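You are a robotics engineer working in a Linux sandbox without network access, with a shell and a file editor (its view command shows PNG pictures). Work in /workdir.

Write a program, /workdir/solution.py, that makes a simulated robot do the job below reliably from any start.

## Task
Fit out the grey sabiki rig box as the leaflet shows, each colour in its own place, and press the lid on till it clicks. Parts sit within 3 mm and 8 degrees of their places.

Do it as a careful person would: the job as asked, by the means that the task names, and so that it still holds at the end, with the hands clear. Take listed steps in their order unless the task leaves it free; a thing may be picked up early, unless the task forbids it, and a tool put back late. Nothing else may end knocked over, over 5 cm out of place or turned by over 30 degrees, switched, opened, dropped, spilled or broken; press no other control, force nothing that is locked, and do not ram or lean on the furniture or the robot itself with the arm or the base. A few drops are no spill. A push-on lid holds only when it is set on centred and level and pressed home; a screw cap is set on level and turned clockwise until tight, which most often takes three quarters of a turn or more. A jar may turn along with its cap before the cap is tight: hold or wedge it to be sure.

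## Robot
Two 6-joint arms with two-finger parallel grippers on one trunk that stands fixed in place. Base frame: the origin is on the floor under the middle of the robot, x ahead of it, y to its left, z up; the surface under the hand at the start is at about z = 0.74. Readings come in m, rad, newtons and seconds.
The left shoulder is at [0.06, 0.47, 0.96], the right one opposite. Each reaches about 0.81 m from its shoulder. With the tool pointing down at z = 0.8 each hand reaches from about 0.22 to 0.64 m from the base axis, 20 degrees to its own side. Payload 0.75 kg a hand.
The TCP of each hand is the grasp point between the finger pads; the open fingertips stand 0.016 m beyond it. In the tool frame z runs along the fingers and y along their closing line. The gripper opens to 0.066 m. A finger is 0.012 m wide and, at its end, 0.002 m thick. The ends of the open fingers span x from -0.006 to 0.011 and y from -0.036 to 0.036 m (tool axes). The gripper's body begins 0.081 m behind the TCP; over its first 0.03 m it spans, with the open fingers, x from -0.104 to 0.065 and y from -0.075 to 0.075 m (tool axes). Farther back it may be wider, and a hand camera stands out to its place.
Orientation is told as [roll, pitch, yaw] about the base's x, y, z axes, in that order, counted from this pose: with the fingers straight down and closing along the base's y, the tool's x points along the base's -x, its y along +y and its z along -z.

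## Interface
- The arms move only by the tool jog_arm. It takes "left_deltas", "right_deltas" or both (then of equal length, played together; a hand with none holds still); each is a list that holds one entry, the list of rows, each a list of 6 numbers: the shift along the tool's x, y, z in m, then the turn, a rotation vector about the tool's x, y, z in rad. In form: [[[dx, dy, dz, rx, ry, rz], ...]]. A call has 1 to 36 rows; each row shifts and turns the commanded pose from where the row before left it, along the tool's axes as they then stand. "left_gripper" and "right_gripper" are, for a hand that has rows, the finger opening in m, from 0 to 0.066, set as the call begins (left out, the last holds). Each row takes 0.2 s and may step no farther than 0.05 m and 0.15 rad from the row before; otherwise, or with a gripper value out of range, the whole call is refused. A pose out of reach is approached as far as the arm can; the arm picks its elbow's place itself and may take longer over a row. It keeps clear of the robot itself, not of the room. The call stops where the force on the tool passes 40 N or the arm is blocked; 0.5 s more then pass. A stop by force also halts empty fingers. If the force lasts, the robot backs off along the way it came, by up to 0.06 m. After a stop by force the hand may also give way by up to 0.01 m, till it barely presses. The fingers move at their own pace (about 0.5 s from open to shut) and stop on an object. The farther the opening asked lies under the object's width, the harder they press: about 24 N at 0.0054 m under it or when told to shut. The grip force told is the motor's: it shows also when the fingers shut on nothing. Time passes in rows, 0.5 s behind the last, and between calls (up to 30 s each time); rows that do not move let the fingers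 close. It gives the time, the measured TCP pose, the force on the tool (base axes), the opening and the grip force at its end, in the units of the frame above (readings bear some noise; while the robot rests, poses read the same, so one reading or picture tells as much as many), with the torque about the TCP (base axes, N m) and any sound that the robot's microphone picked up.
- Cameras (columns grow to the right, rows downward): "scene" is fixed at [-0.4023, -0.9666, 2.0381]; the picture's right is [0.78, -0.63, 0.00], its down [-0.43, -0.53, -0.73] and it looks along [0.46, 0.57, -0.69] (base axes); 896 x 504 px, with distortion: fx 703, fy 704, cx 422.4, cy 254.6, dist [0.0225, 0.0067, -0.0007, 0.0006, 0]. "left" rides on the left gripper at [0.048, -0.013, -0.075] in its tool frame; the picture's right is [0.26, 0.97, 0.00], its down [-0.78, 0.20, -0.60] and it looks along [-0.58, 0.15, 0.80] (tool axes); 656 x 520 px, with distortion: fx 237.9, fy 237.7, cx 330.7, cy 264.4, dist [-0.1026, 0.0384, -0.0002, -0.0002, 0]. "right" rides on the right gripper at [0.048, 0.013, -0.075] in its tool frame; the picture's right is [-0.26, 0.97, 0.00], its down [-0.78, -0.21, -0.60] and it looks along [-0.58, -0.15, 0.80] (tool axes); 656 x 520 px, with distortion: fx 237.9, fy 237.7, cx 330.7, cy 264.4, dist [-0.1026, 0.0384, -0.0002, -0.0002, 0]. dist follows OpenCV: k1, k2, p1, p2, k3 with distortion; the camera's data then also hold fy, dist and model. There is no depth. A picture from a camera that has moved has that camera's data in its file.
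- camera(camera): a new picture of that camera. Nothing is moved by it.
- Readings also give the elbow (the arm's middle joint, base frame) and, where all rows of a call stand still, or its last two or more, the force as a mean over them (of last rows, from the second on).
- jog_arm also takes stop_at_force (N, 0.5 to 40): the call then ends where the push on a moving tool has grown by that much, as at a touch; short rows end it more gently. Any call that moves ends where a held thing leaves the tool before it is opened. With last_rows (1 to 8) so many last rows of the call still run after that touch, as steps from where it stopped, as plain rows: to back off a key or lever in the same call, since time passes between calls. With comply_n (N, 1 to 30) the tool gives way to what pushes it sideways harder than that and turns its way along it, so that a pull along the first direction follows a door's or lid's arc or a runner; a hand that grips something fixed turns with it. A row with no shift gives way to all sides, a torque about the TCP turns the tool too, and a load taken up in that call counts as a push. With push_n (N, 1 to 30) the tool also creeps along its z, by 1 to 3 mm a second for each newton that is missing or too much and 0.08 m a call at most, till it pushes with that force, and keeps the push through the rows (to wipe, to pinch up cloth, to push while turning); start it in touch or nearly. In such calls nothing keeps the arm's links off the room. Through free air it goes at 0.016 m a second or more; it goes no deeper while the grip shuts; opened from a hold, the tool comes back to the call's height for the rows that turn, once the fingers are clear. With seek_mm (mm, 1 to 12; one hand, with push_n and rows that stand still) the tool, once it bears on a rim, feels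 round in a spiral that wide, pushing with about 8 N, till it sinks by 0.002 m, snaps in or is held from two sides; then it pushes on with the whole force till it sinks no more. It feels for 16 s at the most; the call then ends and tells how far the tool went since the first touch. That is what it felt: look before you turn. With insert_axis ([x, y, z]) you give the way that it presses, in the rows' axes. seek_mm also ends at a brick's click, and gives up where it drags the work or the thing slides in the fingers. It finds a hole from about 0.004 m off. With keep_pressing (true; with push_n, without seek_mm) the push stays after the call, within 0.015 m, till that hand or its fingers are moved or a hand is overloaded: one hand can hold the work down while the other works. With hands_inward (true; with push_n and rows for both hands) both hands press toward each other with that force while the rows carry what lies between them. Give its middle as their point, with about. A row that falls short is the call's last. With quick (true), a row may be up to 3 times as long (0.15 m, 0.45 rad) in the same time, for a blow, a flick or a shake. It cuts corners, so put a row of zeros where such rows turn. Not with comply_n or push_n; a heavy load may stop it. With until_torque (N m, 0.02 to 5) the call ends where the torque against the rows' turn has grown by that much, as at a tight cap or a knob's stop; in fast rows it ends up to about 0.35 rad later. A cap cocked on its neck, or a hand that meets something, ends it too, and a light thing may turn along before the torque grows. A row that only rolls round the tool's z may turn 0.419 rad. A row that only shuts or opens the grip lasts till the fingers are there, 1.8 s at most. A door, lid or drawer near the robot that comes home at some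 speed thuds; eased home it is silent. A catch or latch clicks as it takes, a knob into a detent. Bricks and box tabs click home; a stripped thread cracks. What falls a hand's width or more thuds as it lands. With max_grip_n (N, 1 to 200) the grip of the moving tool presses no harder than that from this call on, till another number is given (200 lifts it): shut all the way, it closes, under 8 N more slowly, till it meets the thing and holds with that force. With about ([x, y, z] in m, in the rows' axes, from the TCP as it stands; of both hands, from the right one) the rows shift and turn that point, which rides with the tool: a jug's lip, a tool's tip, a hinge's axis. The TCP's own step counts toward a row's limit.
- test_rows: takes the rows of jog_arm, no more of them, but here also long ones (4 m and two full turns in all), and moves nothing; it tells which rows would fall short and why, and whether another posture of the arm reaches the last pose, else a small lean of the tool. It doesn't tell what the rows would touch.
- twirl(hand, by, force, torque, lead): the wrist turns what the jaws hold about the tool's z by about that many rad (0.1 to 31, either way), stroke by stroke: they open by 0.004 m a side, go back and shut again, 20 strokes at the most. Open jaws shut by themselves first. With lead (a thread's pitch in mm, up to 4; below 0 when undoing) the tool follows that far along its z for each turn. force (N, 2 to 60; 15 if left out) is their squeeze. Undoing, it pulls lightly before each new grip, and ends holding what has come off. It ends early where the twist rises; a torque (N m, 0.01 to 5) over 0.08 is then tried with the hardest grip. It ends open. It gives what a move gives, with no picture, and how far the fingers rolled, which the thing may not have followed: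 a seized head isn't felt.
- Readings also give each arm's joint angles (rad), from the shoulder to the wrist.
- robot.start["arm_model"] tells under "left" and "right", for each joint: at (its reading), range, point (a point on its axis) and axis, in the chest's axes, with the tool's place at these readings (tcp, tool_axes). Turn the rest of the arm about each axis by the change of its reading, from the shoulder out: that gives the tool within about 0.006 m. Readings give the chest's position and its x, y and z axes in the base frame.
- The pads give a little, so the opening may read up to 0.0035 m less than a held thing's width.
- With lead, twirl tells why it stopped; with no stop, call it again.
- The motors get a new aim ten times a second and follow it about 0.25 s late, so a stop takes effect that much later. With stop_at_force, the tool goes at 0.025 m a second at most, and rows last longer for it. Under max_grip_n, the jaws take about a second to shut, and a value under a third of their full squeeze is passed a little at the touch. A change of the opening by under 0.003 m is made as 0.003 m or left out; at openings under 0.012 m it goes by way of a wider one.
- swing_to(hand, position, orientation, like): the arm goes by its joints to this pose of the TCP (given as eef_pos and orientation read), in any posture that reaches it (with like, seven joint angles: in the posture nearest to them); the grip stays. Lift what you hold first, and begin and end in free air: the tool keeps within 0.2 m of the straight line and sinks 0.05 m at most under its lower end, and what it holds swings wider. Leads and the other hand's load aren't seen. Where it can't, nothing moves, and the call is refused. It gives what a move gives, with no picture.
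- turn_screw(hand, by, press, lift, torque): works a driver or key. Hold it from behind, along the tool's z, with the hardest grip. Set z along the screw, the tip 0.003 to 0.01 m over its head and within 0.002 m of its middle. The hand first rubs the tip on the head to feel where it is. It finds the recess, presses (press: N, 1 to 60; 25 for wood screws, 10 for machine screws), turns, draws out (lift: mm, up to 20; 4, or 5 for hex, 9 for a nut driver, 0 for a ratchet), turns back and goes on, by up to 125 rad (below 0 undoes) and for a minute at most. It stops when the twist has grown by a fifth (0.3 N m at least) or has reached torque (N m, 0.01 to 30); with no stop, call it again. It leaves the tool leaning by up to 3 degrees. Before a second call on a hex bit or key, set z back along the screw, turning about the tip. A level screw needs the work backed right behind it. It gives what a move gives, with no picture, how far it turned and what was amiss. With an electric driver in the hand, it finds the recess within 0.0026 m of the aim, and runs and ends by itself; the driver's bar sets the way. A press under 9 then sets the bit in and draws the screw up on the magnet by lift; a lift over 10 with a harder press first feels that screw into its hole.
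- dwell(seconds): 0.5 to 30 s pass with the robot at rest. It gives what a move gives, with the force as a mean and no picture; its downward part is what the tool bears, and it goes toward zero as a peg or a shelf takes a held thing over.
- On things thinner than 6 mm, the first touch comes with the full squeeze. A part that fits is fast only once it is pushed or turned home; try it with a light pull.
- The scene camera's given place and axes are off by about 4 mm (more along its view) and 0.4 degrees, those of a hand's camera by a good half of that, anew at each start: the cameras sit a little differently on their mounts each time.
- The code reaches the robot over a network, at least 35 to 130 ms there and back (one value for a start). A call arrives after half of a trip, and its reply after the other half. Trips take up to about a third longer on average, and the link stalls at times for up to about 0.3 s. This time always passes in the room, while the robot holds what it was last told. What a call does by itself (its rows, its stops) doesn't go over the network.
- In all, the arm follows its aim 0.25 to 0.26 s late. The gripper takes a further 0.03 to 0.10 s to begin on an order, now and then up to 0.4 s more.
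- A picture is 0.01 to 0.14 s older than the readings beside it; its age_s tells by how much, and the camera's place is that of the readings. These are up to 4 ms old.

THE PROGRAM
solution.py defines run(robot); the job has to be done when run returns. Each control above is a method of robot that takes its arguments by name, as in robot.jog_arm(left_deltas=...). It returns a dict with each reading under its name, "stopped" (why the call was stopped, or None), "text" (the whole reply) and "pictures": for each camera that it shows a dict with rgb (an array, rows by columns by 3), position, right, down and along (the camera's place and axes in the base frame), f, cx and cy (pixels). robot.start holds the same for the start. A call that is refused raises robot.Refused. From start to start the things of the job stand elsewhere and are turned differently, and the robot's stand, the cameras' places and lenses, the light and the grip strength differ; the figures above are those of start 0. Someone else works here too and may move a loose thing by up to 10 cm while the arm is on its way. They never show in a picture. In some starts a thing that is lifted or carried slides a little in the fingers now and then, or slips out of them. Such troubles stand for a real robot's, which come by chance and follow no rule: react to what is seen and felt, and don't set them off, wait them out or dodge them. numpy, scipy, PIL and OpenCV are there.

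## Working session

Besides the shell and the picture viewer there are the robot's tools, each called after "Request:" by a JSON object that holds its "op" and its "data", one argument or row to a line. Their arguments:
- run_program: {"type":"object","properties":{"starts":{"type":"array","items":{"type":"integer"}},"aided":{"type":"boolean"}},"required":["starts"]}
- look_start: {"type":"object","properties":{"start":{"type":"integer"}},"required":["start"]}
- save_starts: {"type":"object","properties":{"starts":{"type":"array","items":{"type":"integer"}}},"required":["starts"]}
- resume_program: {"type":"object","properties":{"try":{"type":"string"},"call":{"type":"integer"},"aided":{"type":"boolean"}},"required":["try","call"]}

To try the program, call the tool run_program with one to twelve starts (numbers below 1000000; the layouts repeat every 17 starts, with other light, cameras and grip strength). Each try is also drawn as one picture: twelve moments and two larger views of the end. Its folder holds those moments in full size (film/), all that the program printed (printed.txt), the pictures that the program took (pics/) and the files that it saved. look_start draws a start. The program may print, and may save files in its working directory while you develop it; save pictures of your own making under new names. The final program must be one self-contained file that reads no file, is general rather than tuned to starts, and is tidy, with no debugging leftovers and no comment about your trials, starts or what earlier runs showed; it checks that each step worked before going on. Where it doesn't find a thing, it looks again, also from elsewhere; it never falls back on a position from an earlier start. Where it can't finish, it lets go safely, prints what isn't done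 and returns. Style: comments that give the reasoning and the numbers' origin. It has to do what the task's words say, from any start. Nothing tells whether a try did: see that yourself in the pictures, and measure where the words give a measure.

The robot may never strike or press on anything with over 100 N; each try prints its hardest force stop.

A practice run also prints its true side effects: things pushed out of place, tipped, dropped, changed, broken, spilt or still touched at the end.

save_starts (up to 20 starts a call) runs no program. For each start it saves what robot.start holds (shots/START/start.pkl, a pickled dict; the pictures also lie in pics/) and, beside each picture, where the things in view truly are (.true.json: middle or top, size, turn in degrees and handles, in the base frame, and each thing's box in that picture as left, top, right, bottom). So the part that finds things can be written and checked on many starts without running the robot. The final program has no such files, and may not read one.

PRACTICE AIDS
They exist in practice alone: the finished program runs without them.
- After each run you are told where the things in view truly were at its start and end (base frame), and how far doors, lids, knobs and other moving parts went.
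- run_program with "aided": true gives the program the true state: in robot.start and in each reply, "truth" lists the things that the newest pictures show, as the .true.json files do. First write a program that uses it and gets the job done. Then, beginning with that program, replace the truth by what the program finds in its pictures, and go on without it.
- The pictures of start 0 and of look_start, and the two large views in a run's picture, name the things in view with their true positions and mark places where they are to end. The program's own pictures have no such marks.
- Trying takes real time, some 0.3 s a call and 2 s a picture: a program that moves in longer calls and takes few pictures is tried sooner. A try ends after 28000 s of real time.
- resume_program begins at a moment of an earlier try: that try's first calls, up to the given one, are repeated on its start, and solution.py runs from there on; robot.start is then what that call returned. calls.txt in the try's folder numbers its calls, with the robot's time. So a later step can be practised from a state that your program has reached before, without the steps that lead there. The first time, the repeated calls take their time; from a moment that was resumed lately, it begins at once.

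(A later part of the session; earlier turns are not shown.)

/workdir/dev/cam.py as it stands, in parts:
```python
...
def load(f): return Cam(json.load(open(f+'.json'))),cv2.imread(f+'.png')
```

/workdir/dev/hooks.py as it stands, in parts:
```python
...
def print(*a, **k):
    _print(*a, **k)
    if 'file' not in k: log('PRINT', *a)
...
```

View /workdir/runs/035_start251/film.png

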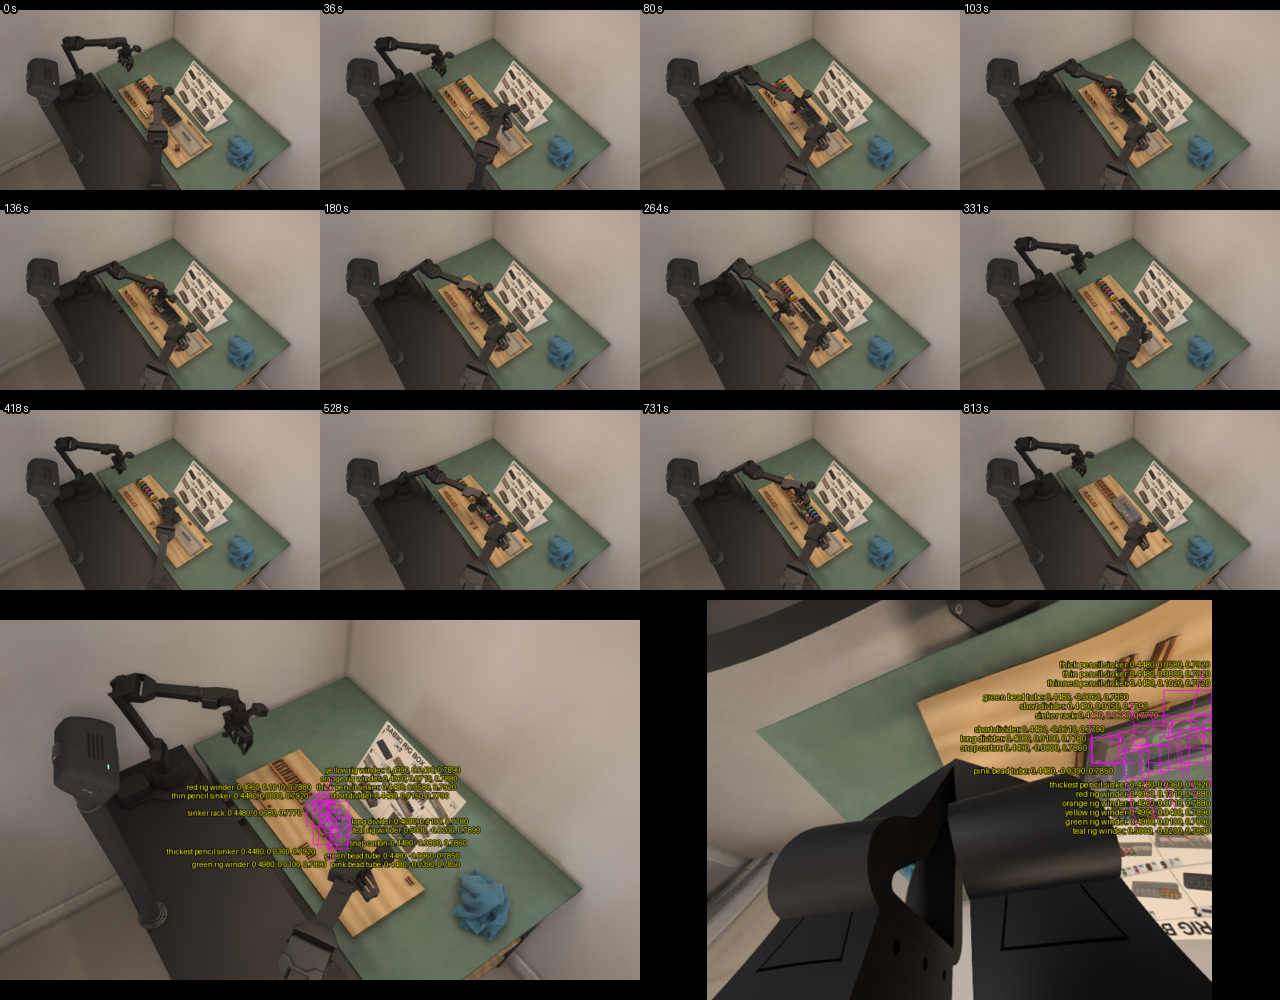

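```bash
cd /workdir && cat src/30_kit.py; sed -n 1,290p src/40_parts.py | sed -n '40,290p'
```

```text
# ------------------------------------------------------------------ the kit
# Kit axes: the origin lies on the board under the middle of the box, y runs along the box
# to the robot's left, z is up. Sizes were measured in close pictures of the kit; colours
# are those of a level face in plain light, and only their ratios count.

BACKGROUND, TABLE, BOARD = (150, 140, 130), (122, 137, 112), (218, 172, 118)
GREY, WOOD, BRASS, WHITE = (98, 96, 93), (165, 114, 70), (215, 175, 95), (240, 235, 225)

TABLE_Z, FLOOR_Z, SHOULDER_Z, LIP_Z = -18, 4, 18, 24
BAY_X, DIVIDER_X, WINDER_X = -31.5, -11, 18.75      # the three rows, front to back, as in the leaflet's top view
SLOT_YS = range(90, -91, -30)
GROOVE_YS, RING_YS = (6, -71), (-16, -49)

# Where the board's holders keep the parts that are not loose.
STAND_X, STAND_YS = -15, range(151, 356, 34)
STRIP_X, STRIP_YS = -155, {8: 270, 7: 190, 6: 310, 5: 230}      # by the sinker's radius
CLIP_X, CLIP_YS = -140, (-20, -65)
RAIL_X, RAIL_Y = 80, -250


def kit_shape():
    """The table, the board with its holders, and the empty box."""
    solids = [block((-245, 500), (-900, 700), (-40, TABLE_Z), TABLE, drawn=False),
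              block((-194.6, 104.4), (-379.3, 379.3), (TABLE_Z, 0), BOARD),
              block((-47, 47), (-108, 108), (0, FLOOR_Z), (62, 60, 58), drawn=False),
              block((STAND_X - 25, STAND_X + 25), (151, 355), (0, 0.1), (55, 42, 28), drawn=False),
              block((STRIP_X - 14.2, STRIP_X + 14.2), (170, 330), (0, 12), WOOD, shade=0.55)]
    solids += [spot(r + 1.3, (STRIP_X, y), 12, (50, 35, 25)) for r, y in STRIP_YS.items()]
    for y in RING_YS:
        solids += [lathe([(14.2, FLOOR_Z), (14.2, 14.5)], GREY, (BAY_X, y), shade=0.25),
                   spot(11.9, (BAY_X, y), 14.5, (45, 45, 44))]

    def add(colour, xs, ys, zs):
        solids.append(block(xs, ys, zs, colour, shade=0.35 if colour == GREY else 0.5))

    for s in (-1, 1):
        def band(middle, near, far):
            return middle + s * near, middle + s * far

        for x, y, zs in ((53.5, 114.5, (0, SHOULDER_Z)), (50, 111, (SHOULDER_Z, LIP_Z))):
            add(GREY, band(0, 47, x), (-y, y), zs)
            add(GREY, (-x, x), band(0, 108, y), zs)
        add(GREY, (-47, -16), band(0, 105, 108), (FLOOR_Z, 16))
        add(GREY, band(DIVIDER_X, 2.9, 4.9), (-108, 108), (FLOOR_Z, 10))
        for y in SLOT_YS:
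            add(GREY, (-6, 47), band(y, 8.9, 11), (FLOOR_Z, 20))
        for y in GROOVE_YS:
            add(GREY, (-47, -16), band(y, 2.9, 4.9), (FLOOR_Z, 16))
        add(WOOD, band(0, 54.4, 65.9), (-25, 25), (0, 9))
        add(WOOD, (-25, 25), band(0, 115.5, 127), (0, 9))
        for e in (-1, 1):
            add(GREY, band(DIVIDER_X, 2.9, 4.9), (e * 104, e * 108), (FLOOR_Z, LIP_Z))
            solids += [spot(3, (s * 60.1, e * 16), 9, BRASS), spot(3, (e * 16, s * 121.2), 9, BRASS)]
            add(WOOD, band(RAIL_X, 2.2, 8), (RAIL_Y + e * 65, RAIL_Y + e * 95), (0, 12))
        add(WOOD, band(STAND_X, 25.4, 33.1), (137.2, 369.4), (0, 13.8))
        for y in STAND_YS:
            add(WOOD, (STAND_X - 25.4, STAND_X + 25.4), band(y, 9.4, 13.2), (0, 14))
        for y in CLIP_YS:
            add(WOOD, (CLIP_X - 17, CLIP_X + 17), band(y, 1.8, 8), (0, 12))
    return Shape(solids)



    def ceiling(self, height):
        """How high a part that was sent to this height may stay by friction and still have passed the rims above."""
        if not self.rims:
            return 8        # on the bare board, a part that stops early just sits lower in the fingers
        rim = min([rim for rim in self.rims if rim > height] + [6] * int(height < 0))      # at the end, the box's lowest rib
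        return max(0.8 * rim, rim - 1.3)


class Part(Body):
    """One thing of the kit: its shape, how it can be held and lie, and where it belongs."""

    loose = True

    def __init__(self, name, solids, berth, holds, turns=(), axis=None, homes=(), squeeze=FULL_GRIP, spare=0):
        super().__init__(Shape(solids), None)
        self.name, self.berth, self.axis, self.homes = name, berth, axis, list(homes)
        self.colour = solids[0].colour
        # What to look for it by: each key is a colour (None for holes) and the corners of the patches that have it.
        self.keys = [(self.colour, [np.vstack([solid.corners[::len(solid.corners) // 16 or 1] for solid in solids
                                               if (solid.colour == self.colour).all()])])]
        self.squeeze = squeeze          # N
        self.spare = spare              # mm it may be let fall when the fingers have no room at the very bottom
        self.relays = list(homes)       # where it can wait upright for another grip
        self.host = None                # the part that it sits in
        self.least_score = 0.3          # the share of its edges that has to show
        self.tolerance = (2.7, 7)       # the task's 3 mm and 8 degrees, less what the camera may be off
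        self.snaps = False              # whether it clicks home
        self.labels = []                # what tells its sides apart: a face's pose and its picture, 2 px a millimetre
        self.eye = None                 # or what tells its ends apart: the middle of a ring of brass wire
        self.shortfalls = (0, 3)        # mm by which the fingers may stay above a grip, where nothing else will do
        self.half = np.abs(self.shape.corners).max(0)
        self.tallest = min(self.half.max() / 1.2, 30)       # how high its middle can be with it other than upright
        self.footing = SLOTTED
        self.last = np.eye(4)           # where it was when it got lost
        self.tried = None               # the arm and the tool's pose of the latest grip on it
        self.grudges = []               # those of the grips that came to nothing
        self.mirages = []               # spots where it seemed to be but could not be taken
        self.ambiguous = False          # whether a close look still has to tell which way it lies

        # Twins are the turns that leave the part looking the same.
        flips = np.eye(4)[None]
        for flip in turns:
            flips = products(flips, spins(flip, 2))
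        self.twins = flips if axis is None else products(flips, spins(axis, 24))
        self.fine_twins = flips if axis is None else products(flips, spins(axis, 360))

        # A hold is a pad point, a closing line, a width and a cost; the hand may come from any side of it.
        grips = []
        for point, closing, _, _ in holds:
            first = pose(axes=np.c_[np.cross(Z, closing), closing, -Z] if closing[2] == 0 else np.c_[Y, Z, X])
            grips.append(pose(point) @ products(spins(closing, 48) @ first, spins(Z, 2)) @ pose(-PAD))
        self.grips = np.concatenate(grips)
        self.widths, self.grip_costs = np.repeat([hold[2:] for hold in holds], 96, axis=0).T

    @property
    def place(self):
        return self.berth.pose if self.host is None else self.host.pose @ self.berth.pose

    def lose(self, mirage=False):
        if self.pose is not None:
            self.mirages += [self.pose[:3, 3]] * mirage
            self.last, self.pose = self.pose, None

    def twin_nearest(self, target, where):
        twins = target @ self.fine_twins
        return twins[np.einsum("nij,ij->n", twins[:, :3, :3], where[:3, :3]).argmax()]

    def error(self, where, target):
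        """Distance (mm) and angle (degrees) from a target."""
        off = difference(where, self.twin_nearest(target, where))
        return np.linalg.norm(off[:3]), np.linalg.norm(off[3:]) / DEG

    def distinct(self, poses):
        """The poses, less those that are twins of an earlier one."""
        found, twins = [], np.zeros((1, 9))
        for where in poses:
            if (twins @ where[:3, :3].ravel()).max() < 2.99:        # the trace of a turn by 6 degrees
                found.append(where)
                twins = np.vstack([twins, (where @ self.fine_twins)[:, :3, :3].reshape(-1, 9)])
        return found

    def righted(self, where):
        """The twin of a pose that has the same side up as one of the rests, so that their grips agree."""
        twins, ups = where @ self.fine_twins, np.array([rest[2, :3] for rest in self.rests])
        kept = np.einsum("nii->n", self.fine_twins)
        return twins[((twins[:, 2, :3] @ ups.T).max(1) + 1e-4 * kept).argmax()]

    def look_alikes(self, where):
        """The poses on the same footing that fill the same space to 2 mm, this one first; none stands on its head."""
        cube = Rotation.create_group("O").as_matrix()
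        others = [where @ pose(axes=axes) for axes in cube if np.abs(np.abs(axes) @ self.half - self.half).max() < 2]
        others = self.distinct([where] + [self.righted(other) for other in others if other[2, 2] > -0.5])
        return [raised(other, (np.abs(other[2, :3]) - np.abs(where[2, :3])) @ self.half) for other in others]

    def rests(self):
        """The poses in which it can lie on a level top at the origin, twins left out."""
        found = []
        for vector in (0 * X, X, -X, Y, -Y, 2 * X):
            lying = turn(vector * np.pi / 2)
            up = lying[2, :3]
            footprint = np.sort(self.half[np.abs(up) < 0.5])
            height = -(self.shape.corners @ up).min()
            steady = footprint[0] > 0.2 * height and (height <= self.tallest or up[2] > 0.5)
            if steady and not any((self.twins[:, :3, :3] @ up @ other[2, :3]).max() > 0.99 for other in found):
                found.append(raised(lying, height))
        return found


def plate(half, colour):
    return block(*[(-h, h) for h in half], colour)


def level(degrees):
    return np.array([np.cos(degrees * DEG), np.sin(degrees * DEG), 0])


def in_front_row(y, half_height, room):
    """A berth between the front wall and the rail, for a part that has this much room each way along x.

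    The wall stands 20 mm over the floor, the ribs across 12 mm and the rail 6 mm. So the part passes one rim
    at a time, keeping off the wall and the corners at first, and is then leant on the wall to pass the rail.
    """
    clear, lean, inward = 1.5, 2 * room - 3.2, -y / 120
    return Berth(pose((BAY_X, y, FLOOR_Z + half_height)), (20, 12, 6),
                 [step(clear, inward, 22.5), step(clear, inward, 15.5), step(lean, 0, 7), step(lean, 0, -0.5)])


HOLES = {8: -31.5, 7: -9.5, 6: 12.5, 5: 34.5}       # the rack's holes along its length, by the sinker's radius
HOLE_DEPTH = 22


def make_rack():
    solids = [plate((14.9, 45.9, 15), (230, 194, 141))]
    solids += [spot(r + 0.9, (0, y), 15, (80, 63, 43)) for r, y in HOLES.items()]
    holds = [((0, y, z), X, 29.8, cost + abs(y) / 60) for y in (0, -15, 15) for z, cost in ((10.5, 0), (0, 0.5), (12.5, 4))]
    holds += [((x, y, 0), Z, 30, 0.5 + abs(x) / 4) for x in (0, -12.5, 12.5) for y in (-20.5, 23.5)]     # between the holes
    rack = Part("sinker rack", solids, in_front_row(58, 15, 0.6), holds, spare=4)
    rack.least_score = 0.5
    rack.tallest = 46       # too long to be held by its ends, it gets off its side only by way of standing on one
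    # Its wood is hardly told from the board's, but its holes are.
    rack.keys.insert(0, (None, [hole.corners[24::2] for hole in solids[1:]]))
    across, along = np.mgrid[-11:11:0.5, -43:43:0.5]
    wood = np.all([np.hypot(across, along - y) > r for r, y in HOLES.items()], 0)
    rack.labels = [(pose(15 * Z, np.c_[Y, -X, Z]), wood.astype(np.float32))]
    return rack


def make_sinker(radius, rack):
    solids = [lathe([(radius, -21.5), (radius, 12.5), (radius / 2, 16.5)], (105, 98, 95))]
    holds = [((0, 0, z), level(a), 2 * radius, cost) for a in range(0, 180, 15) for z, cost in ((8.5, 0), (0, 0.5), (-15, 1))]
    holds.append(((0, 0, 0), Z, 43, 1.5))       # end to end, with its eye
    berth = Berth(pose((0, HOLES[radius], 15 - HOLE_DEPTH + 21.5)), [HOLE_DEPTH])
    sinker = Part(f"{2 * radius} mm sinker", solids, berth, holds, axis=Z, spare=4,
                  homes=[Berth(pose((STRIP_X, STRIP_YS[radius], 3 + 21.5)), [9])])
    sinker.host, sinker.eye = rack, 18.5 * Z
    sinker.shortfalls += (7.5,)         # from a winder's slot, no more than a pinch of it stands out
    return sinker


def make_long_divider():
    # Its length leaves 0.6 mm at each end. So it goes in tipped: the low end first, with room to spare,
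    # and the other follows while the first is kept against its wall. An end that comes down beside its slot
    # only pivots the plate in the fingers and is not felt, so both ends are wagged by 2 mm to find their slots.
    # The wagging hand sinks some 3 mm below its command, so the shift toward the wall starts that much higher.
    way = [step(y=y, z=z, about_x=-2.8) for y, z in ((-0.9, 28), (-0.9, 22.5), (2.2, 19.5), (2.2, 10))]
    # Tipped like that, the ends pass the 20 mm wall while the middle is 5 mm higher and 5 mm lower.
    berth = Berth(pose((DIVIDER_X, 0, FLOOR_Z + 16)), (25, 15), way + [step(y=0.5, z=2), step(z=-0.5)], wag=1.1)
    holds = [((0, y, 9), X, 3, abs(y) / 90 + (y / 75) ** 2) for y in range(-90, 91, 15)]
    return Part("long divider", [plate((1.5, 107.4, 16), WHITE)], berth, holds, turns=(Z, X),
                homes=[Berth(pose((RAIL_X, RAIL_Y, 16)), [12])])


def make_short_divider(groove_y, clip_y):
    holds = [((0, 0, 12.5), Y, 3, 0), ((0, 0, 12.5), X, 29.8, 2)]
    return Part("short divider", [plate((14.9, 1.5, 17), WHITE)], in_front_row(groove_y, 17, 0.6), holds, turns=(Z, X),
                homes=[Berth(pose((CLIP_X, clip_y, 17)), [12])], spare=3)


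# The word on the carton, 36 x 13 mm. It reads from the bottom up, and nothing else tells the top from the bottom.
SNAPS = (" ####  ## ###   ####  ######  #### ",
         "## ### ######   ####  ## ### ## ###",
         "####   ######  ###### ###### ####  ",
         "  #### ######  ###### #####    ####",
         "## ### ## ###  ###### ###    ## ###",
         " ####  ## ### ### ### ###     #### ")


def make_carton():
    holds = [((0, 0, z), closing, width, cost) for closing, width in ((X, 28.4), (Y, 26.5))
             for z, cost in ((16.5, 0), (0, 0.3))] + [((0, 0, 0), Z, 48, 1)]
    carton = Part("snap carton", [plate((14.4, 13.4, 24), (135, 85, 60))], in_front_row(-90.5, 24, 1.3),
                  holds, turns=(Z,), squeeze=8)
    word = cv2.resize((np.array([list(row) for row in SNAPS]) == "#").astype(np.float32), (72, 26))
    carton.labels = [(pose(14.4 * side * X, np.c_[Z, -side * Y, side * X]), word) for side in (-1, 1)]
    return carton


def make_tube(name, colour, y):
    solids = [lathe([(10.75, -23.2), (10.75, 12.5)], colour), lathe([(11.35, 12.5), (11.35, 23.2)], colour)]
    holds = [((0, 0, z), level(a), width, cost) for a in range(0, 180, 15)
             for z, width, cost in ((18, 22.2, 0), (0, 21, 0.3), (7, 21, 0.6), (-9, 21, 0.6))] + [((0, 0, 0), Z, 46.4, 1)]
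    return Part(f"{name} bead tube", solids, Berth(pose((BAY_X, y, FLOOR_Z + 23.2)), [10.5]), holds, axis=Z, squeeze=15)


WINDERS = {"red": (172, 48, 42), "orange": (228, 112, 43), "yellow": (232, 182, 45), "green": (65, 115, 60),
           "teal": (46, 108, 100), "blue": (56, 82, 130), "purple": (118, 74, 138)}     # in the leaflet's order


def make_winder(name, slot_y):
    """A winder's own z is its axis, which lies along the box."""
    on_edge = rotation(X * np.pi / 2)
    solids = [lathe([(26.5, 2.2 * s), (26.5, 7.5 * s)], WINDERS[name], facets=48) for s in (-1, 1)]
    solids += [lathe([(25.9, -2.2), (25.9, 2.2)], (185, 180, 160)), lathe([(10.2, -7.55), (10.2, 7.55)], (215, 200, 180))]
    slots = {y: Berth(pose((WINDER_X, y, FLOOR_Z + 26.5), on_edge), [16]) for y in SLOT_YS}
    holds = [(17 * level(a), Z, 15, 0) for a in range(0, 360, 30)]
    holds += [((0, 0, 0), level(a), 53, 1) for a in range(0, 180, 15)]
    winder = Part(f"{name} winder", solids, slots[slot_y], holds, turns=(X,), axis=Z,
                  homes=[Berth(pose((STAND_X, y, 26.2), on_edge), [14]) for y in STAND_YS])
    winder.relays += slots.values()
    return winder


def make_lid():
    solids = [block((-7, 7), (-39.4, 39.4), (23, 39), (95, 90, 88)), plate((53.4, 114.2, 23), (190, 165, 140))]
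    holds = [((0, y, 32), X, 14, abs(y) / 40) for y in range(-30, 31, 10)]
    loose = SHOULDER_Z + 1      # where its rim rests till it is pressed home
    rims = LIP_Z - loose, (LIP_Z - loose) / 2       # with just one end on the lip, its middle is half as high
    lid = Part("lid", solids, Berth(pose((0, 0, loose + 23)), rims), holds, turns=(Z,))
    lid.snaps = True
    lid.tolerance = (2, 2)      # with one side on the lip it leans by 2.7 degrees or more
    return lid


def leaflet_steps():
    """The parts, in the groups and the order of the leaflet's steps 2 to 8."""
    rack = make_rack()
    return [[rack],
            [make_sinker(radius, rack) for radius in HOLES],
            [make_long_divider()],
            [make_short_divider(*ys) for ys in zip(GROOVE_YS, CLIP_YS)],
            [make_carton(), make_tube("pink", (240, 130, 155), RING_YS[1]), make_tube("green", (132, 195, 73), RING_YS[0])],
            # The far slots first: their winders change hands in a middle slot, which has to be free for that.
            [make_winder(*pair) for pair in zip(WINDERS, SLOT_YS)][::-1],
            [make_lid()]]


# The leaflet: an A3 card that leans back by 29.5 degrees, with its lower edge at the origin.
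EASEL = Shape([Solid([[(x + dx, y, z) for dx, y in ((0, -210), (0, 210), (3, 210), (3, -210))]
                      for x, z in ((0, 0), (149, 263))], (250, 240, 225))])
```

```bash
cd /workdir && ls shots | head -30; f=$(ls shots/0/pics/*.true.json | head -1); echo $f; python3 - <<E
import json,glob
for f in sorted(glob.glob('shots/0/pics/*.true.json'))[:3]:
    d=json.load(open(f)); print(f, type(d))
    L=d if isinstance(d,list) else d.get('things',d)
    for t in L[:40]: print('  ',json.dumps(t)[:260])
    break
E
cat dev/hooks.py | head -80; ls runs | sed 's/_start.*//' | uniq -c | tr '\n' ' '
```

```text
0
1
10
11
12
13
14
15
16
2
3
4
5
6
7
8
9
shots/0/pics/000_left.true.json
shots/0/pics/000_left.true.json <class 'dict'>
   {"name": "sinker rack", "centre": [0.323, 0.031, 0.773], "size": [0.092, 0.03, 0.03], "yaw": 87.0, "tilt": 0, "foot_top_z": [0.758, 0.788], "box": [-10, -95, 195, 56]}
   {"name": "thinnest pencil sinker", "centre": [0.325, 0.19, 0.783], "size": [0.01, 0.01, 0.043], "yaw": -90.0, "tilt": 0, "foot_top_z": [0.761, 0.804], "box": [299, 53, 311, 70]}
   {"name": "thin pencil sinker", "centre": [0.325, 0.27, 0.783], "size": [0.012, 0.012, 0.043], "yaw": -90.0, "tilt": 0, "foot_top_z": [0.761, 0.804], "box": [373, 72, 391, 87]}
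   {"name": "thick pencil sinker", "centre": [0.325, 0.15, 0.783], "size": [0.014, 0.014, 0.043], "yaw": -90.0, "tilt": 0, "foot_top_z": [0.761, 0.804], "box": [253, 39, 274, 63]}
   {"name": "thickest pencil sinker", "centre": [0.325, 0.23, 0.783], "size": [0.016, 0.016, 0.043], "yaw": -90.0, "tilt": 0, "foot_top_z": [0.761, 0.804], "box": [335, 59, 354, 81]}
   {"name": "long divider", "centre": [0.56, -0.29, 0.774], "size": [0.215, 0.003, 0.032], "yaw": -90.0, "tilt": 0, "foot_top_z": [0.758, 0.79]}
   {"name": "short divider", "centre": [0.34, -0.06, 0.775], "size": [0.003, 0.03, 0.034], "yaw": -90.0, "tilt": 0, "foot_top_z": [0.758, 0.792], "box": [-125, -107, 14, 21]}
   {"name": "short divider", "centre": [0.34, -0.105, 0.775], "size": [0.003, 0.03, 0.034], "yaw": -90.0, "tilt": 0, "foot_top_z": [0.758, 0.792], "box": [-393, -252, -100, -27]}
   {"name": "green bead tube", "centre": [0.562, -0.157, 0.781], "size": [0.022, 0.022, 0.047], "yaw": 79.0, "tilt": 0, "foot_top_z": [0.758, 0.805]}
   {"name": "pink bead tube", "centre": [0.343, -0.268, 0.781], "size": [0.022, 0.022, 0.047], "yaw": -171.0, "tilt": 0, "foot_top_z": [0.758, 0.805]}
   {"name": "snap carton", "centre": [0.64, -0.294, 0.754], "size": [0.027, 0.029, 0.048], "yaw": 102.0, "tilt": 90, "foot_top_z": [0.74, 0.769]}
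   {"name": "red rig winder", "centre": [0.465, 0.179, 0.784], "size": [0.053, 0.053, 0.015], "yaw": 0.0, "tilt": 90, "foot_top_z": [0.758, 0.811], "box": [273, 171, 291, 216]}
   {"name": "orange rig winder", "centre": [0.465, 0.281, 0.784], "size": [0.053, 0.053, 0.015], "yaw": 0.0, "tilt": 90, "foot_top_z": [0.758, 0.811], "box": [349, 184, 372, 227]}
   {"name": "yellow rig winder", "centre": [0.465, 0.111, 0.784], "size": [0.053, 0.053, 0.015], "yaw": 0.0, "tilt": 90, "foot_top_z": [0.758, 0.811], "box": [214, 163, 239, 195]}
   {"name": "green rig winder", "centre": [0.465, 0.247, 0.784], "size": [0.053, 0.053, 0.015], "yaw": 0.0, "tilt": 90, "foot_top_z": [0.758, 0.811], "box": [326, 180, 345, 223]}
   {"name": "teal rig winder", "centre": [0.465, 0.315, 0.784], "size": [0.053, 0.053, 0.015], "yaw": 0.0, "tilt": 90, "foot_top_z": [0.758, 0.811], "box": [372, 188, 397, 229]}


# ================================================================== development only
import sys, pickle as _pk, time as _tm, traceback as _tb
np.set_printoptions(suppress=True, linewidth=220, precision=2)
_LOG = open('log.txt', 'w'); _REC = {'looks': [], 'sends': []}; _ST = {'n': 0, 't': 0, 'truth': {}, 'bench': None}
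def log(*a):
    print('%4d %6.1f' % (_ST['n'], _ST['t']), *a, file=_LOG, flush=True)
def _dump():
    _pk.dump(_REC, open('rec.pkl', 'wb'))
def _fmt(d): return '(%s | %s)' % (' '.join('%.1f' % x for x in d[:3]), ' '.join('%.1f' % x for x in d[3:] / DEG))
class _Proxy:
    def __init__(s, r):
        s._r = r; s.start = r.start; s.Refused = r.Refused; s._see(r.start)
    def _see(s, rep):
        _ST['t'] = rep.get('t', _ST['t'])
        tr = rep.get('truth') or []
        for t in (tr['things'] if isinstance(tr, dict) else tr):
            _ST['truth'][t['name']] = t
    def __getattr__(s, k):
        def f(**kw):
            rep = getattr(s._r, k)(**kw); _ST['n'] += 1; s._see(rep)
            if rep.get('stopped'): log('STOPPED', rep['stopped'])
            for line in rep.get('text', '').split('\n'):
                if any(w in line for w in ('sound', 'click', 'thud', 'heard', 'crack')): log('SOUND', line)
            return rep
        return f
def _wrap(cls, name, after):
    old = getattr(cls, name) if cls else globals()[name]
    def new(*a, **k):
        r = old(*a, **k); after(r, *a, **k); return r
    if cls: setattr(cls, name, new)
    else: globals()[name] = new
_send = Arm.send
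def _send2(s, aims, opening=None, **o):
    q0, a0, t0 = s.q.copy(), s.aim.copy(), _ST['t']
    r = _send(s, aims, opening, **o)
    _REC['sends'].append(dict(n=_ST['n'], side=s.side, q0=q0, a0=a0, aims=np.array(aims), q=s.q.copy(), sag=s.sag.copy(), t0=t0, t=_ST['t'], o=o, opening=opening, load=s.load and s.load.part.name,
                              reply={k: v for k, v in s.reply.items() if k not in ('pictures', 'truth')}))
    return r
Arm.send = _send2
def _after_follow(r, s, tools, learn=False, **k):
    log('    ' + ('land ' if learn else 'move '), s.side[0], 'at', s.tool[:3, 3].round(1), 'off', _fmt(difference(s.tool, tools[-1])), 'lag', (1e3 * (s.q - s.links.joints(s.aim))).round().astype(int), 'sag', (1e3 * s.sag).round().astype(int), 'F', s.reply[s.side + '_force'], 'gap %.1f' % s.gap)
    _ST['goal'] = tools[-1]
_wrap(Arm, 'follow', _after_follow)
_wrap(Arm, 'set_fingers', lambda r, s, o, **k: log('    fingers', s.side[0], '%.1f -> %.1f' % (o, s.gap), 'N', s.reply[s.side + '_finger_force'], k))
_wrap(Bench, 'travel', lambda r, b, s, goal, *a, **k: log('  travel', s.side[0], goal[:3, 3].round(), 'z', goal[:3, 2], 'q', s.q))
_fc = fit_camera; _FC = []
def fit_camera(*a, **k):
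    m = _fc(*a, **k); _FC.append(m.score); return m
_look = Bench.look
def _look2(b, arm):
    T0 = arm.tool; _FC.clear(); v = _look(b, arm); v.score = max(_FC); _ST['bench'] = b
    log('   look', arm.side[0], 'score %.2f' % v.score, '*' * (len(_FC) - 1), 'news', _fmt(difference(arm.tool, T0)), 'off', _fmt(difference(arm.tool, _ST['goal'])))
    v.rec = dict(n=_ST['n'], side=arm.side, pose=v.pose, tool=arm.tool, gap=arm.gap, load=arm.load and arm.load.part.name, which=arm.load and int(arm.load.part.name == 'short divider' and arm.load.part.berth.pose[1, 3] < 0), in_hand=arm.load and arm.load.pose, score=v.score,
                 parts=[(p.name, p.pose) for p in b.parts], easel=[f.pose for f in b.fixtures[1:]], mount=arm.mount, q=arm.q.copy())
    _REC['looks'].append(v.rec)
    return v
Bench.look = _look2
_fb = fit_body; _FB = []
def fit_body(*a, **k):
    m = _fb(*a, **k); _FB.append('%.2f/%d' % (m.score, m.count)); return m
_see = Bench.see
def _see2(b, v, p, *c, **k):
    P = p.pose; _FB.clear(); r = _see(b, v, p, *c, **k)
    log('   see', p.name, r, *_FB, 'moved', _fmt(difference(p.pose, P)), 'at', p.pose[:3, 3].round(1), p.footing)
    if hasattr(v, 'rec'): v.rec['parts'] = [(p.name, p.pose) for p in b.parts]
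    return r
Bench.see = _see2
_sl = Bench.see_load
def _sl2(b, arm, v, m):
    L = arm.load; P = L.seat; _FB.clear(); r = _sl(b, arm, v, m)
    log('   load', m, *_FB, 'SLIPPED' if L.seat is not P else '', 'from grip', _fmt(difference(L.pose, L.gripped)), 'at', (arm.tool @ L.pose)[:3, 3].round(1)); v.rec['in_hand'] = L.pose
    return r
Bench.see_load = _sl2
_fs = fit_in_stereo
def fit_in_stereo(*a, **k):
    m = _fs(*a, **k); _FB.append('S%.2f' % m.score); return m
_cf = confirm
def confirm(b, p, v):
      1 002       1 003       4 004       2 005       2 006       1 007       1 008      12 009       4 010       2 011      12 012      12 013       1 014       5 015      12 016      12 017       6 018      10 019      12 020      10 021      12 022      12 023       6 024       2 025       8 026      12 027      12 028       1 029      12 030      12 031       8 032       7 033       8 034      12 035 
```

View /workdir/start0/pics/000_scene.png

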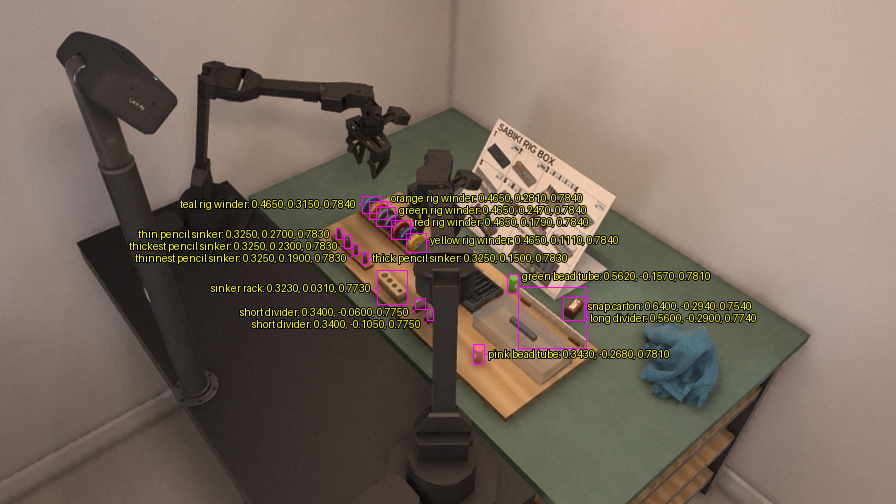

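```bash
cd /workdir && ls; ls runs/035_start251/pics | tail -30 | grep png | tr '\n' ' '; cat src/20_vision.py | sed -n 1,275p
```

```text
dev
pics
runs
shots
solution.py
src
start0
tmp
332_left.png 335_left.png 340_left.png 342_left.png 345_left.png 347_left.png 352_left.png 354_left.png 357_left.png 359_left.png 362_right.png 365_right.png 368_right.png 374_right.png 377_right.png # ------------------------------------------------------------------ pictures

class View:
    """A picture with its lens and the pose of its camera (columns: right, down, along)."""

    def __init__(self, picture):
        self.rgb = np.asarray(picture["rgb"])[:, :, :3].astype(np.float32)
        self.size = np.array(self.rgb.shape[1::-1])
        self.focal = np.array([picture["f"], picture.get("fy", picture["f"])])
        self.middle = np.array([picture["cx"], picture["cy"]])
        self.lens = np.array(picture.get("dist", np.zeros(5)), float)
        axes = np.array([picture["right"], picture["down"], picture["along"]], float).T
        self.told = pose(1000 * np.array(picture["position"]), squared_up(axes))
        self.pose = self.told
        self.hand = []          # the bodies that ride with the camera and hide part of its picture
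        self.before = None      # an earlier view of the same camera from the same place

    @property
    def eye(self):
        return self.pose[:3, 3]

    def _distort(self, flat):
        k1, k2, p1, p2, k3 = self.lens
        x, y = flat[..., 0], flat[..., 1]
        r = x * x + y * y
        gain = 1 + r * (k1 + r * (k2 + r * k3))
        return np.stack([x * gain + 2 * p1 * x * y + p2 * (r + 2 * x * x),
                         y * gain + p1 * (r + 2 * y * y) + 2 * p2 * x * y], -1)

    def pixels(self, points):
        local = (points - self.eye) @ self.pose[:3, :3]
        return self._distort(local[..., :2] / np.maximum(local[..., 2:], 1.0)) * self.focal + self.middle

    def rays(self, pixels):
        seen = (np.asarray(pixels, float) - self.middle) / self.focal
        flat = seen.copy()
        for _ in range(12):
            flat += 0.8 * (seen - self._distort(flat))
        return unit(np.concatenate([flat, np.ones_like(flat[..., :1])], -1) @ self.pose[:3, :3].T)

    def shows(self, pixels, margin=3):
        inside = (pixels > margin) & (pixels < (self.size - 1 - margin).astype(np.float32))
        return inside[..., 0] & inside[..., 1]

    def colours(self, pixels):
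        return lookup(self.rgb, pixels)

    def logs(self):
        return np.log(cv2.GaussianBlur(self.rgb, (0, 0), 0.7) + DARK)

    @functools.lru_cache(maxsize=5)
    def slopes(self, blur):
        """Gradients in x and y of the blurred picture, and that picture."""
        soft = cv2.GaussianBlur(self.rgb, (0, 0), blur)
        return cv2.Sobel(soft, -1, 1, 0, scale=0.125), cv2.Sobel(soft, -1, 0, 1, scale=0.125), soft


def lookup(image, pixels):
    """Bilinear samples of an image at pixel positions of any shape."""
    pixels = np.asarray(pixels, np.float32)
    flat = pixels.reshape(-1, 2)
    padded = np.zeros((len(flat) // 512 * 512 + 512, 2), np.float32)
    padded[:len(flat)] = flat
    found = cv2.remap(image, padded.reshape(-1, 512, 2), None, cv2.INTER_LINEAR, borderMode=cv2.BORDER_REPLICATE)
    return found.reshape(len(padded), -1)[:len(flat)].reshape(pixels.shape[:-1] + image.shape[2:])


DARK = 12.0     # grey levels added before ratios are taken, so that grain in the shadows is no edge
GLOOM = (50, 42, 35)
SHADOW = 0.6    # the hand's shadow takes up to half of the light off a part


class Edges:
    """The visible edge points of some bodies, each with the change of colour expected across it.

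    Colour changes are ratios, so they hold under any brightness and colour cast. With 'shadow',
    either side may also lie in a shadow that deep (a logarithm), such as the hand casts on a part.
    """

    def __init__(self, view, bodies, others, most=1200, side=1.2, shun=(), shadow=0.0):
        points, runs, lots = [], [], []
        for body in bodies:
            shape = body.shape
            facing = ((carry(inverse(body.pose), view.eye) - shape.points) * shape.normals).sum(-1) > 0
            rows = np.flatnonzero((facing[0] != facing[1]) | (facing[0] & shape.sharp))
            points.append(carry(body.pose, shape.points[rows]))
            runs.append(shape.runs[rows] @ body.pose[:3, :3].T)
            lots.append(shape.lots[rows])
        points, runs, lots = map(np.concatenate, (points, runs, lots))
        pixels = view.pixels(points)
        along = view.pixels(points + runs) - pixels
        length = np.linalg.norm(along, axis=1)
        inside = view.shows(pixels) & ((points - view.eye) @ view.pose[:3, 2] > 10)
        # About one point in 2 px is all that holds news; about half of those picked turn out hidden.
        pitch = max(2.0, np.minimum(length[inside], 8).sum() / (2 * most))
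        rows = np.flatnonzero(inside & (lots < length / pitch))
        everything = list(bodies) + list(others) + list(shun)
        distance = np.linalg.norm(points[rows] - view.eye, axis=1)
        rows = rows[cast(everything, view.eye, unit(points[rows] - view.eye))[0] > distance - 0.4]
        across = unit(along[rows])[:, ::-1] * [1, -1]
        _, colour, owner = cast(everything, view.eye, view.rays(
            np.concatenate([pixels[rows] + side * across, pixels[rows] - side * across])))
        change = np.subtract(*np.split(np.log(colour + DARK), 2))
        size = np.linalg.norm(change, axis=1)
        keep = size > 0.12
        if shun:
            # Beside a finger the finger's own outline would be taken for the edge.
            probes = np.concatenate([pixels[rows] + (side + 3) * across, pixels[rows] - (side + 3) * across])
            keep &= (cast(shun, view.eye, view.rays(probes))[2] < 0).reshape(2, -1).all(0)
        rows = rows[keep]
        self.view, self.points, self.runs, self.size = view, points[rows], runs[rows], size[keep]
        changes = [unit(change)]
        if shadow:
            # The side of a neighbouring part may be all but black in the gap between the two.
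            neighbour = (owner >= len(bodies)) & np.array([body.loose for body in everything])[owner]
            gloomy = np.subtract(*np.split(np.log(np.where(neighbour[:, None], GLOOM, colour) + DARK), 2))
            changes += [0.88 * unit(change - shadow), 0.88 * unit(change + shadow), unit(gloomy)]
        self.changes = np.stack(changes, 1)[keep].astype(np.float32)

    def __len__(self):
        return len(self.points)

    def in_picture(self, motion, pivot):
        """Pixels, their derivatives by a step about the pivot, and the directions across the edges."""
        points = carry(motion, self.points)
        pixels = self.view.pixels(points)
        by_shift = np.stack([self.view.pixels(points + 0.1 * axis) - pixels for axis in (X, Y, Z)], -1) / 0.1
        by_turn = np.cross((points - pivot)[:, None], by_shift)
        across = unit(np.einsum("nij,nj->ni", by_shift, self.runs @ motion[:3, :3].T))[:, ::-1] * [1, -1]
        return pixels, np.concatenate([by_shift, by_turn], -1), across

    def response(self, pixels, across, blur):
        """How much the picture at pixels (points x trials x 2) looks like each edge, from 0 to 1, and the raw slope."""
        gx, gy, soft = (np.ascontiguousarray(lookup(image, pixels).swapaxes(1, 2)) for image in self.view.slopes(blur))
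        nx, ny = across.T.astype(np.float32)[:, :, None, None]
        slope = gx * nx + gy * ny
        scale = np.float32(2.5 * np.hypot(blur, 0.8)) / (soft + DARK)       # from a blurred step's slope to its height
        wanted = np.maximum((self.changes @ (slope * scale)).max(1), 0)
        total = ((gx * gx + gy * gy) * scale * scale).sum(1)
        # An edge of another direction or another colour change counts for little.
        strength = wanted * wanted * wanted / (total + 1e-4)
        half = np.minimum(0.25 * self.size, 0.25).astype(np.float32)[:, None]
        return strength ** 2 / (strength ** 2 + half ** 2) * self.view.shows(pixels, 1), (self.changes @ slope).max(1)

    def measure(self, motion, pivot, reach):
        """Across each point: its derivatives by a step, and the offsets (px) and strengths of the three best edges."""
        pixels, slopes, across = self.in_picture(motion, pivot)
        offsets = np.arange(-np.ceil(reach) - 1, np.ceil(reach) + 2)
        strength, slope = self.response(pixels[:, None] + offsets[:, None] * across[:, None], across,
                                        0.8 if reach < 7 else 1.5)
        before, here, after = slope[:, :-2], slope[:, 1:-1], slope[:, 2:]
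        strength = strength[:, 1:-1] * ((here > before) & (here >= after))
        place = (offsets[1:-1] + 0.5 * (before - after) / np.minimum(before + after - 2 * here, -1e-6)).clip(-99, 99)
        best = np.argsort(-strength, axis=1)[:, :3]
        return (np.einsum("ni,nij->nj", across, slopes),
                np.take_along_axis(place, best, 1), np.take_along_axis(strength, best, 1))


class Match:
    """Outcome of a fit: the pose, its covariance, and the share of the expected edges that was seen."""

    def __init__(self, where, cov, score, count):
        self.pose, self.cov, self.score, self.count = where, cov, score, count


RANDOM = np.random.default_rng(0)


def rough_steps(edges, pivot, cov, blurs, keep):
    """The best few steps from a random search within the covariance, narrowed down blur by blur."""
    values, vectors = np.linalg.eigh(cov)
    root = vectors * np.sqrt(values.clip(0))
    pixels, slopes, across = edges.in_picture(np.eye(4), pivot)
    moves = (slopes @ root).astype(np.float32)
    sway = np.sqrt((moves ** 2).sum(1).mean(0)) + 1e-6          # px moved per standard deviation
    trials = RANDOM.normal(size=(int(np.clip(2 * sway @ sway, 900, 5000)), 6))
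    trials[0] = 0
    for blur in blurs:
        places = pixels[:, None].astype(np.float32) + (moves @ trials.T.astype(np.float32)).transpose(0, 2, 1)
        score = edges.response(places, across, blur)[0].mean(0) - 0.004 * (trials ** 2).sum(1)
        ranked = trials[np.argsort(-score)]
        best = []
        for trial in ranked[:200]:
            if len(best) < 6 and all(np.linalg.norm((trial - b) * sway) > 1.5 * blur for b in best):
                best.append(trial)
        jitter = RANDOM.normal(size=(len(best), 60, 6)) * np.minimum(0.6 * blur / sway, 0.6)
        jitter[:, 0] = 0
        trials = (np.array(best)[:, None] + jitter).reshape(-1, 6)
    return [root @ b for b in best[:keep]]


def refine(edge_sets, frame, step, cov, reaches, prior=None):
    """Fit the pose of a frame that carries the edges, seen in one view or several, starting a step away from it."""
    information = np.linalg.inv(cov)
    prior = frame if prior is None else prior
    now = nudged(frame, step)
    normal, score, count = information, 0.0, sum(map(len, edge_sets))
    if count < 8:
        return Match(now, cov, score, count)
    for reach in reaches:
        found = [edges.measure(now @ inverse(frame), now[:3, 3], reach) for edges in edge_sets if len(edges)]
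        jacobian, place, strength = map(np.concatenate, zip(*found))
        off, step = difference(now, prior), np.zeros(6)
        for width in np.geomspace(reach / 2, max(reach / 5, 0.7), 6):
            miss = place - (jacobian @ step)[:, None]
            weight = strength * np.exp(-0.5 * (miss / width) ** 2)
            weight /= weight.sum(1, keepdims=True) + 0.25
            # Neighbouring points share their errors: together they count as 1 px each, not a fraction.
            scale = 1 / max(width, 1.0) ** 2
            normal = information + scale * jacobian.T @ (weight.sum(1)[:, None] * jacobian)
            step = np.linalg.solve(normal, scale * jacobian.T @ (weight * place).sum(1) - information @ off)
        score = (strength * np.exp(-0.5 * (place - (jacobian @ step)[:, None]) ** 2)).max(1).mean()
        now = nudged(now, step)
    return Match(now, np.linalg.inv(normal), score, count)


def sway_px(edges, pivot, cov):
    """How far the edges may lie off in the picture (root mean square, px)."""
    slopes = edges.in_picture(np.eye(4), pivot)[1]
    return np.sqrt(np.einsum("nij,jk,nik->n", slopes, cov, slopes).mean())


def align(view, bodies, others, frame, cov, **options):
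    """Match of the frame that carries the bodies; the bodies themselves are left where they are."""
    edges = Edges(view, bodies, others, 500, **options)
    if len(edges) < 8:
        return Match(frame, cov, 0.0, 0)
    sway = sway_px(edges, frame[:3, 3], cov)
    steps = [np.zeros(6)]
    if sway > 3:
        blurs = [blur for blur in (8.0, 5.0, 3.0, 1.5) if blur < sway / 2.5] or [1.5]
        coarse = Edges(view, bodies, others, 200, side=max(blurs[0] / 1.5, 1.2), **options)
        if len(coarse) >= 8:
            steps += rough_steps(coarse, frame[:3, 3], cov, blurs + [1.5], 3)
    reaches = (8, 4) if sway > 3 else (5,)
    return max((refine([edges], frame, step, cov, reaches) for step in steps), key=lambda m: m.score)


def fit_body(view, body, others, cov, shun=()):
    """Match of one body near its pose."""
    rough = align(view, [body], others, body.pose, cov, shun=shun, shadow=SHADOW)
    edges = Edges(view, [Body(body.shape, rough.pose)], others, shun=shun, shadow=SHADOW)
    return refine([edges], rough.pose, np.zeros(6), cov, (4, 2.5), prior=body.pose)


def fit_in_stereo(views, body, others, cov):
    """Match of one body in views from several sides, which tell its distance far better than its size in one does."""
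    where = body.pose
    for reaches in ((8, 4), (4, 2.5)):
        edge_sets = [Edges(view, [Body(body.shape, where)], others, shun=view.hand, shadow=SHADOW) for view in views]
        match = refine(edge_sets, where, np.zeros(6), cov, reaches, prior=body.pose)
        where = match.pose
    return match


def fit_camera(view, bodies, others, frame, cov, shun=()):
    """Correct the view's pose by bodies that are known to stand still.

    The camera rides on the frame, as do the shunned bodies (the fingers and what they hold);
    all are moved. Returns the match of the frame.
    """
    def ride(world_motion):
        back = inverse(world_motion)
        view.pose = back @ view.pose
        for body in shun:
            body.pose = back @ body.pose
        return back

    now = ride(align(view, bodies, others, frame, cov, shun=shun).pose @ inverse(frame)) @ frame
    edges = Edges(view, bodies, others, 1500, shun=shun)
    match = refine([edges], now, np.zeros(6), cov, (4, 2.5), prior=now @ inverse(frame) @ now)
    match.pose = ride(match.pose @ inverse(now)) @ now
    return match
```

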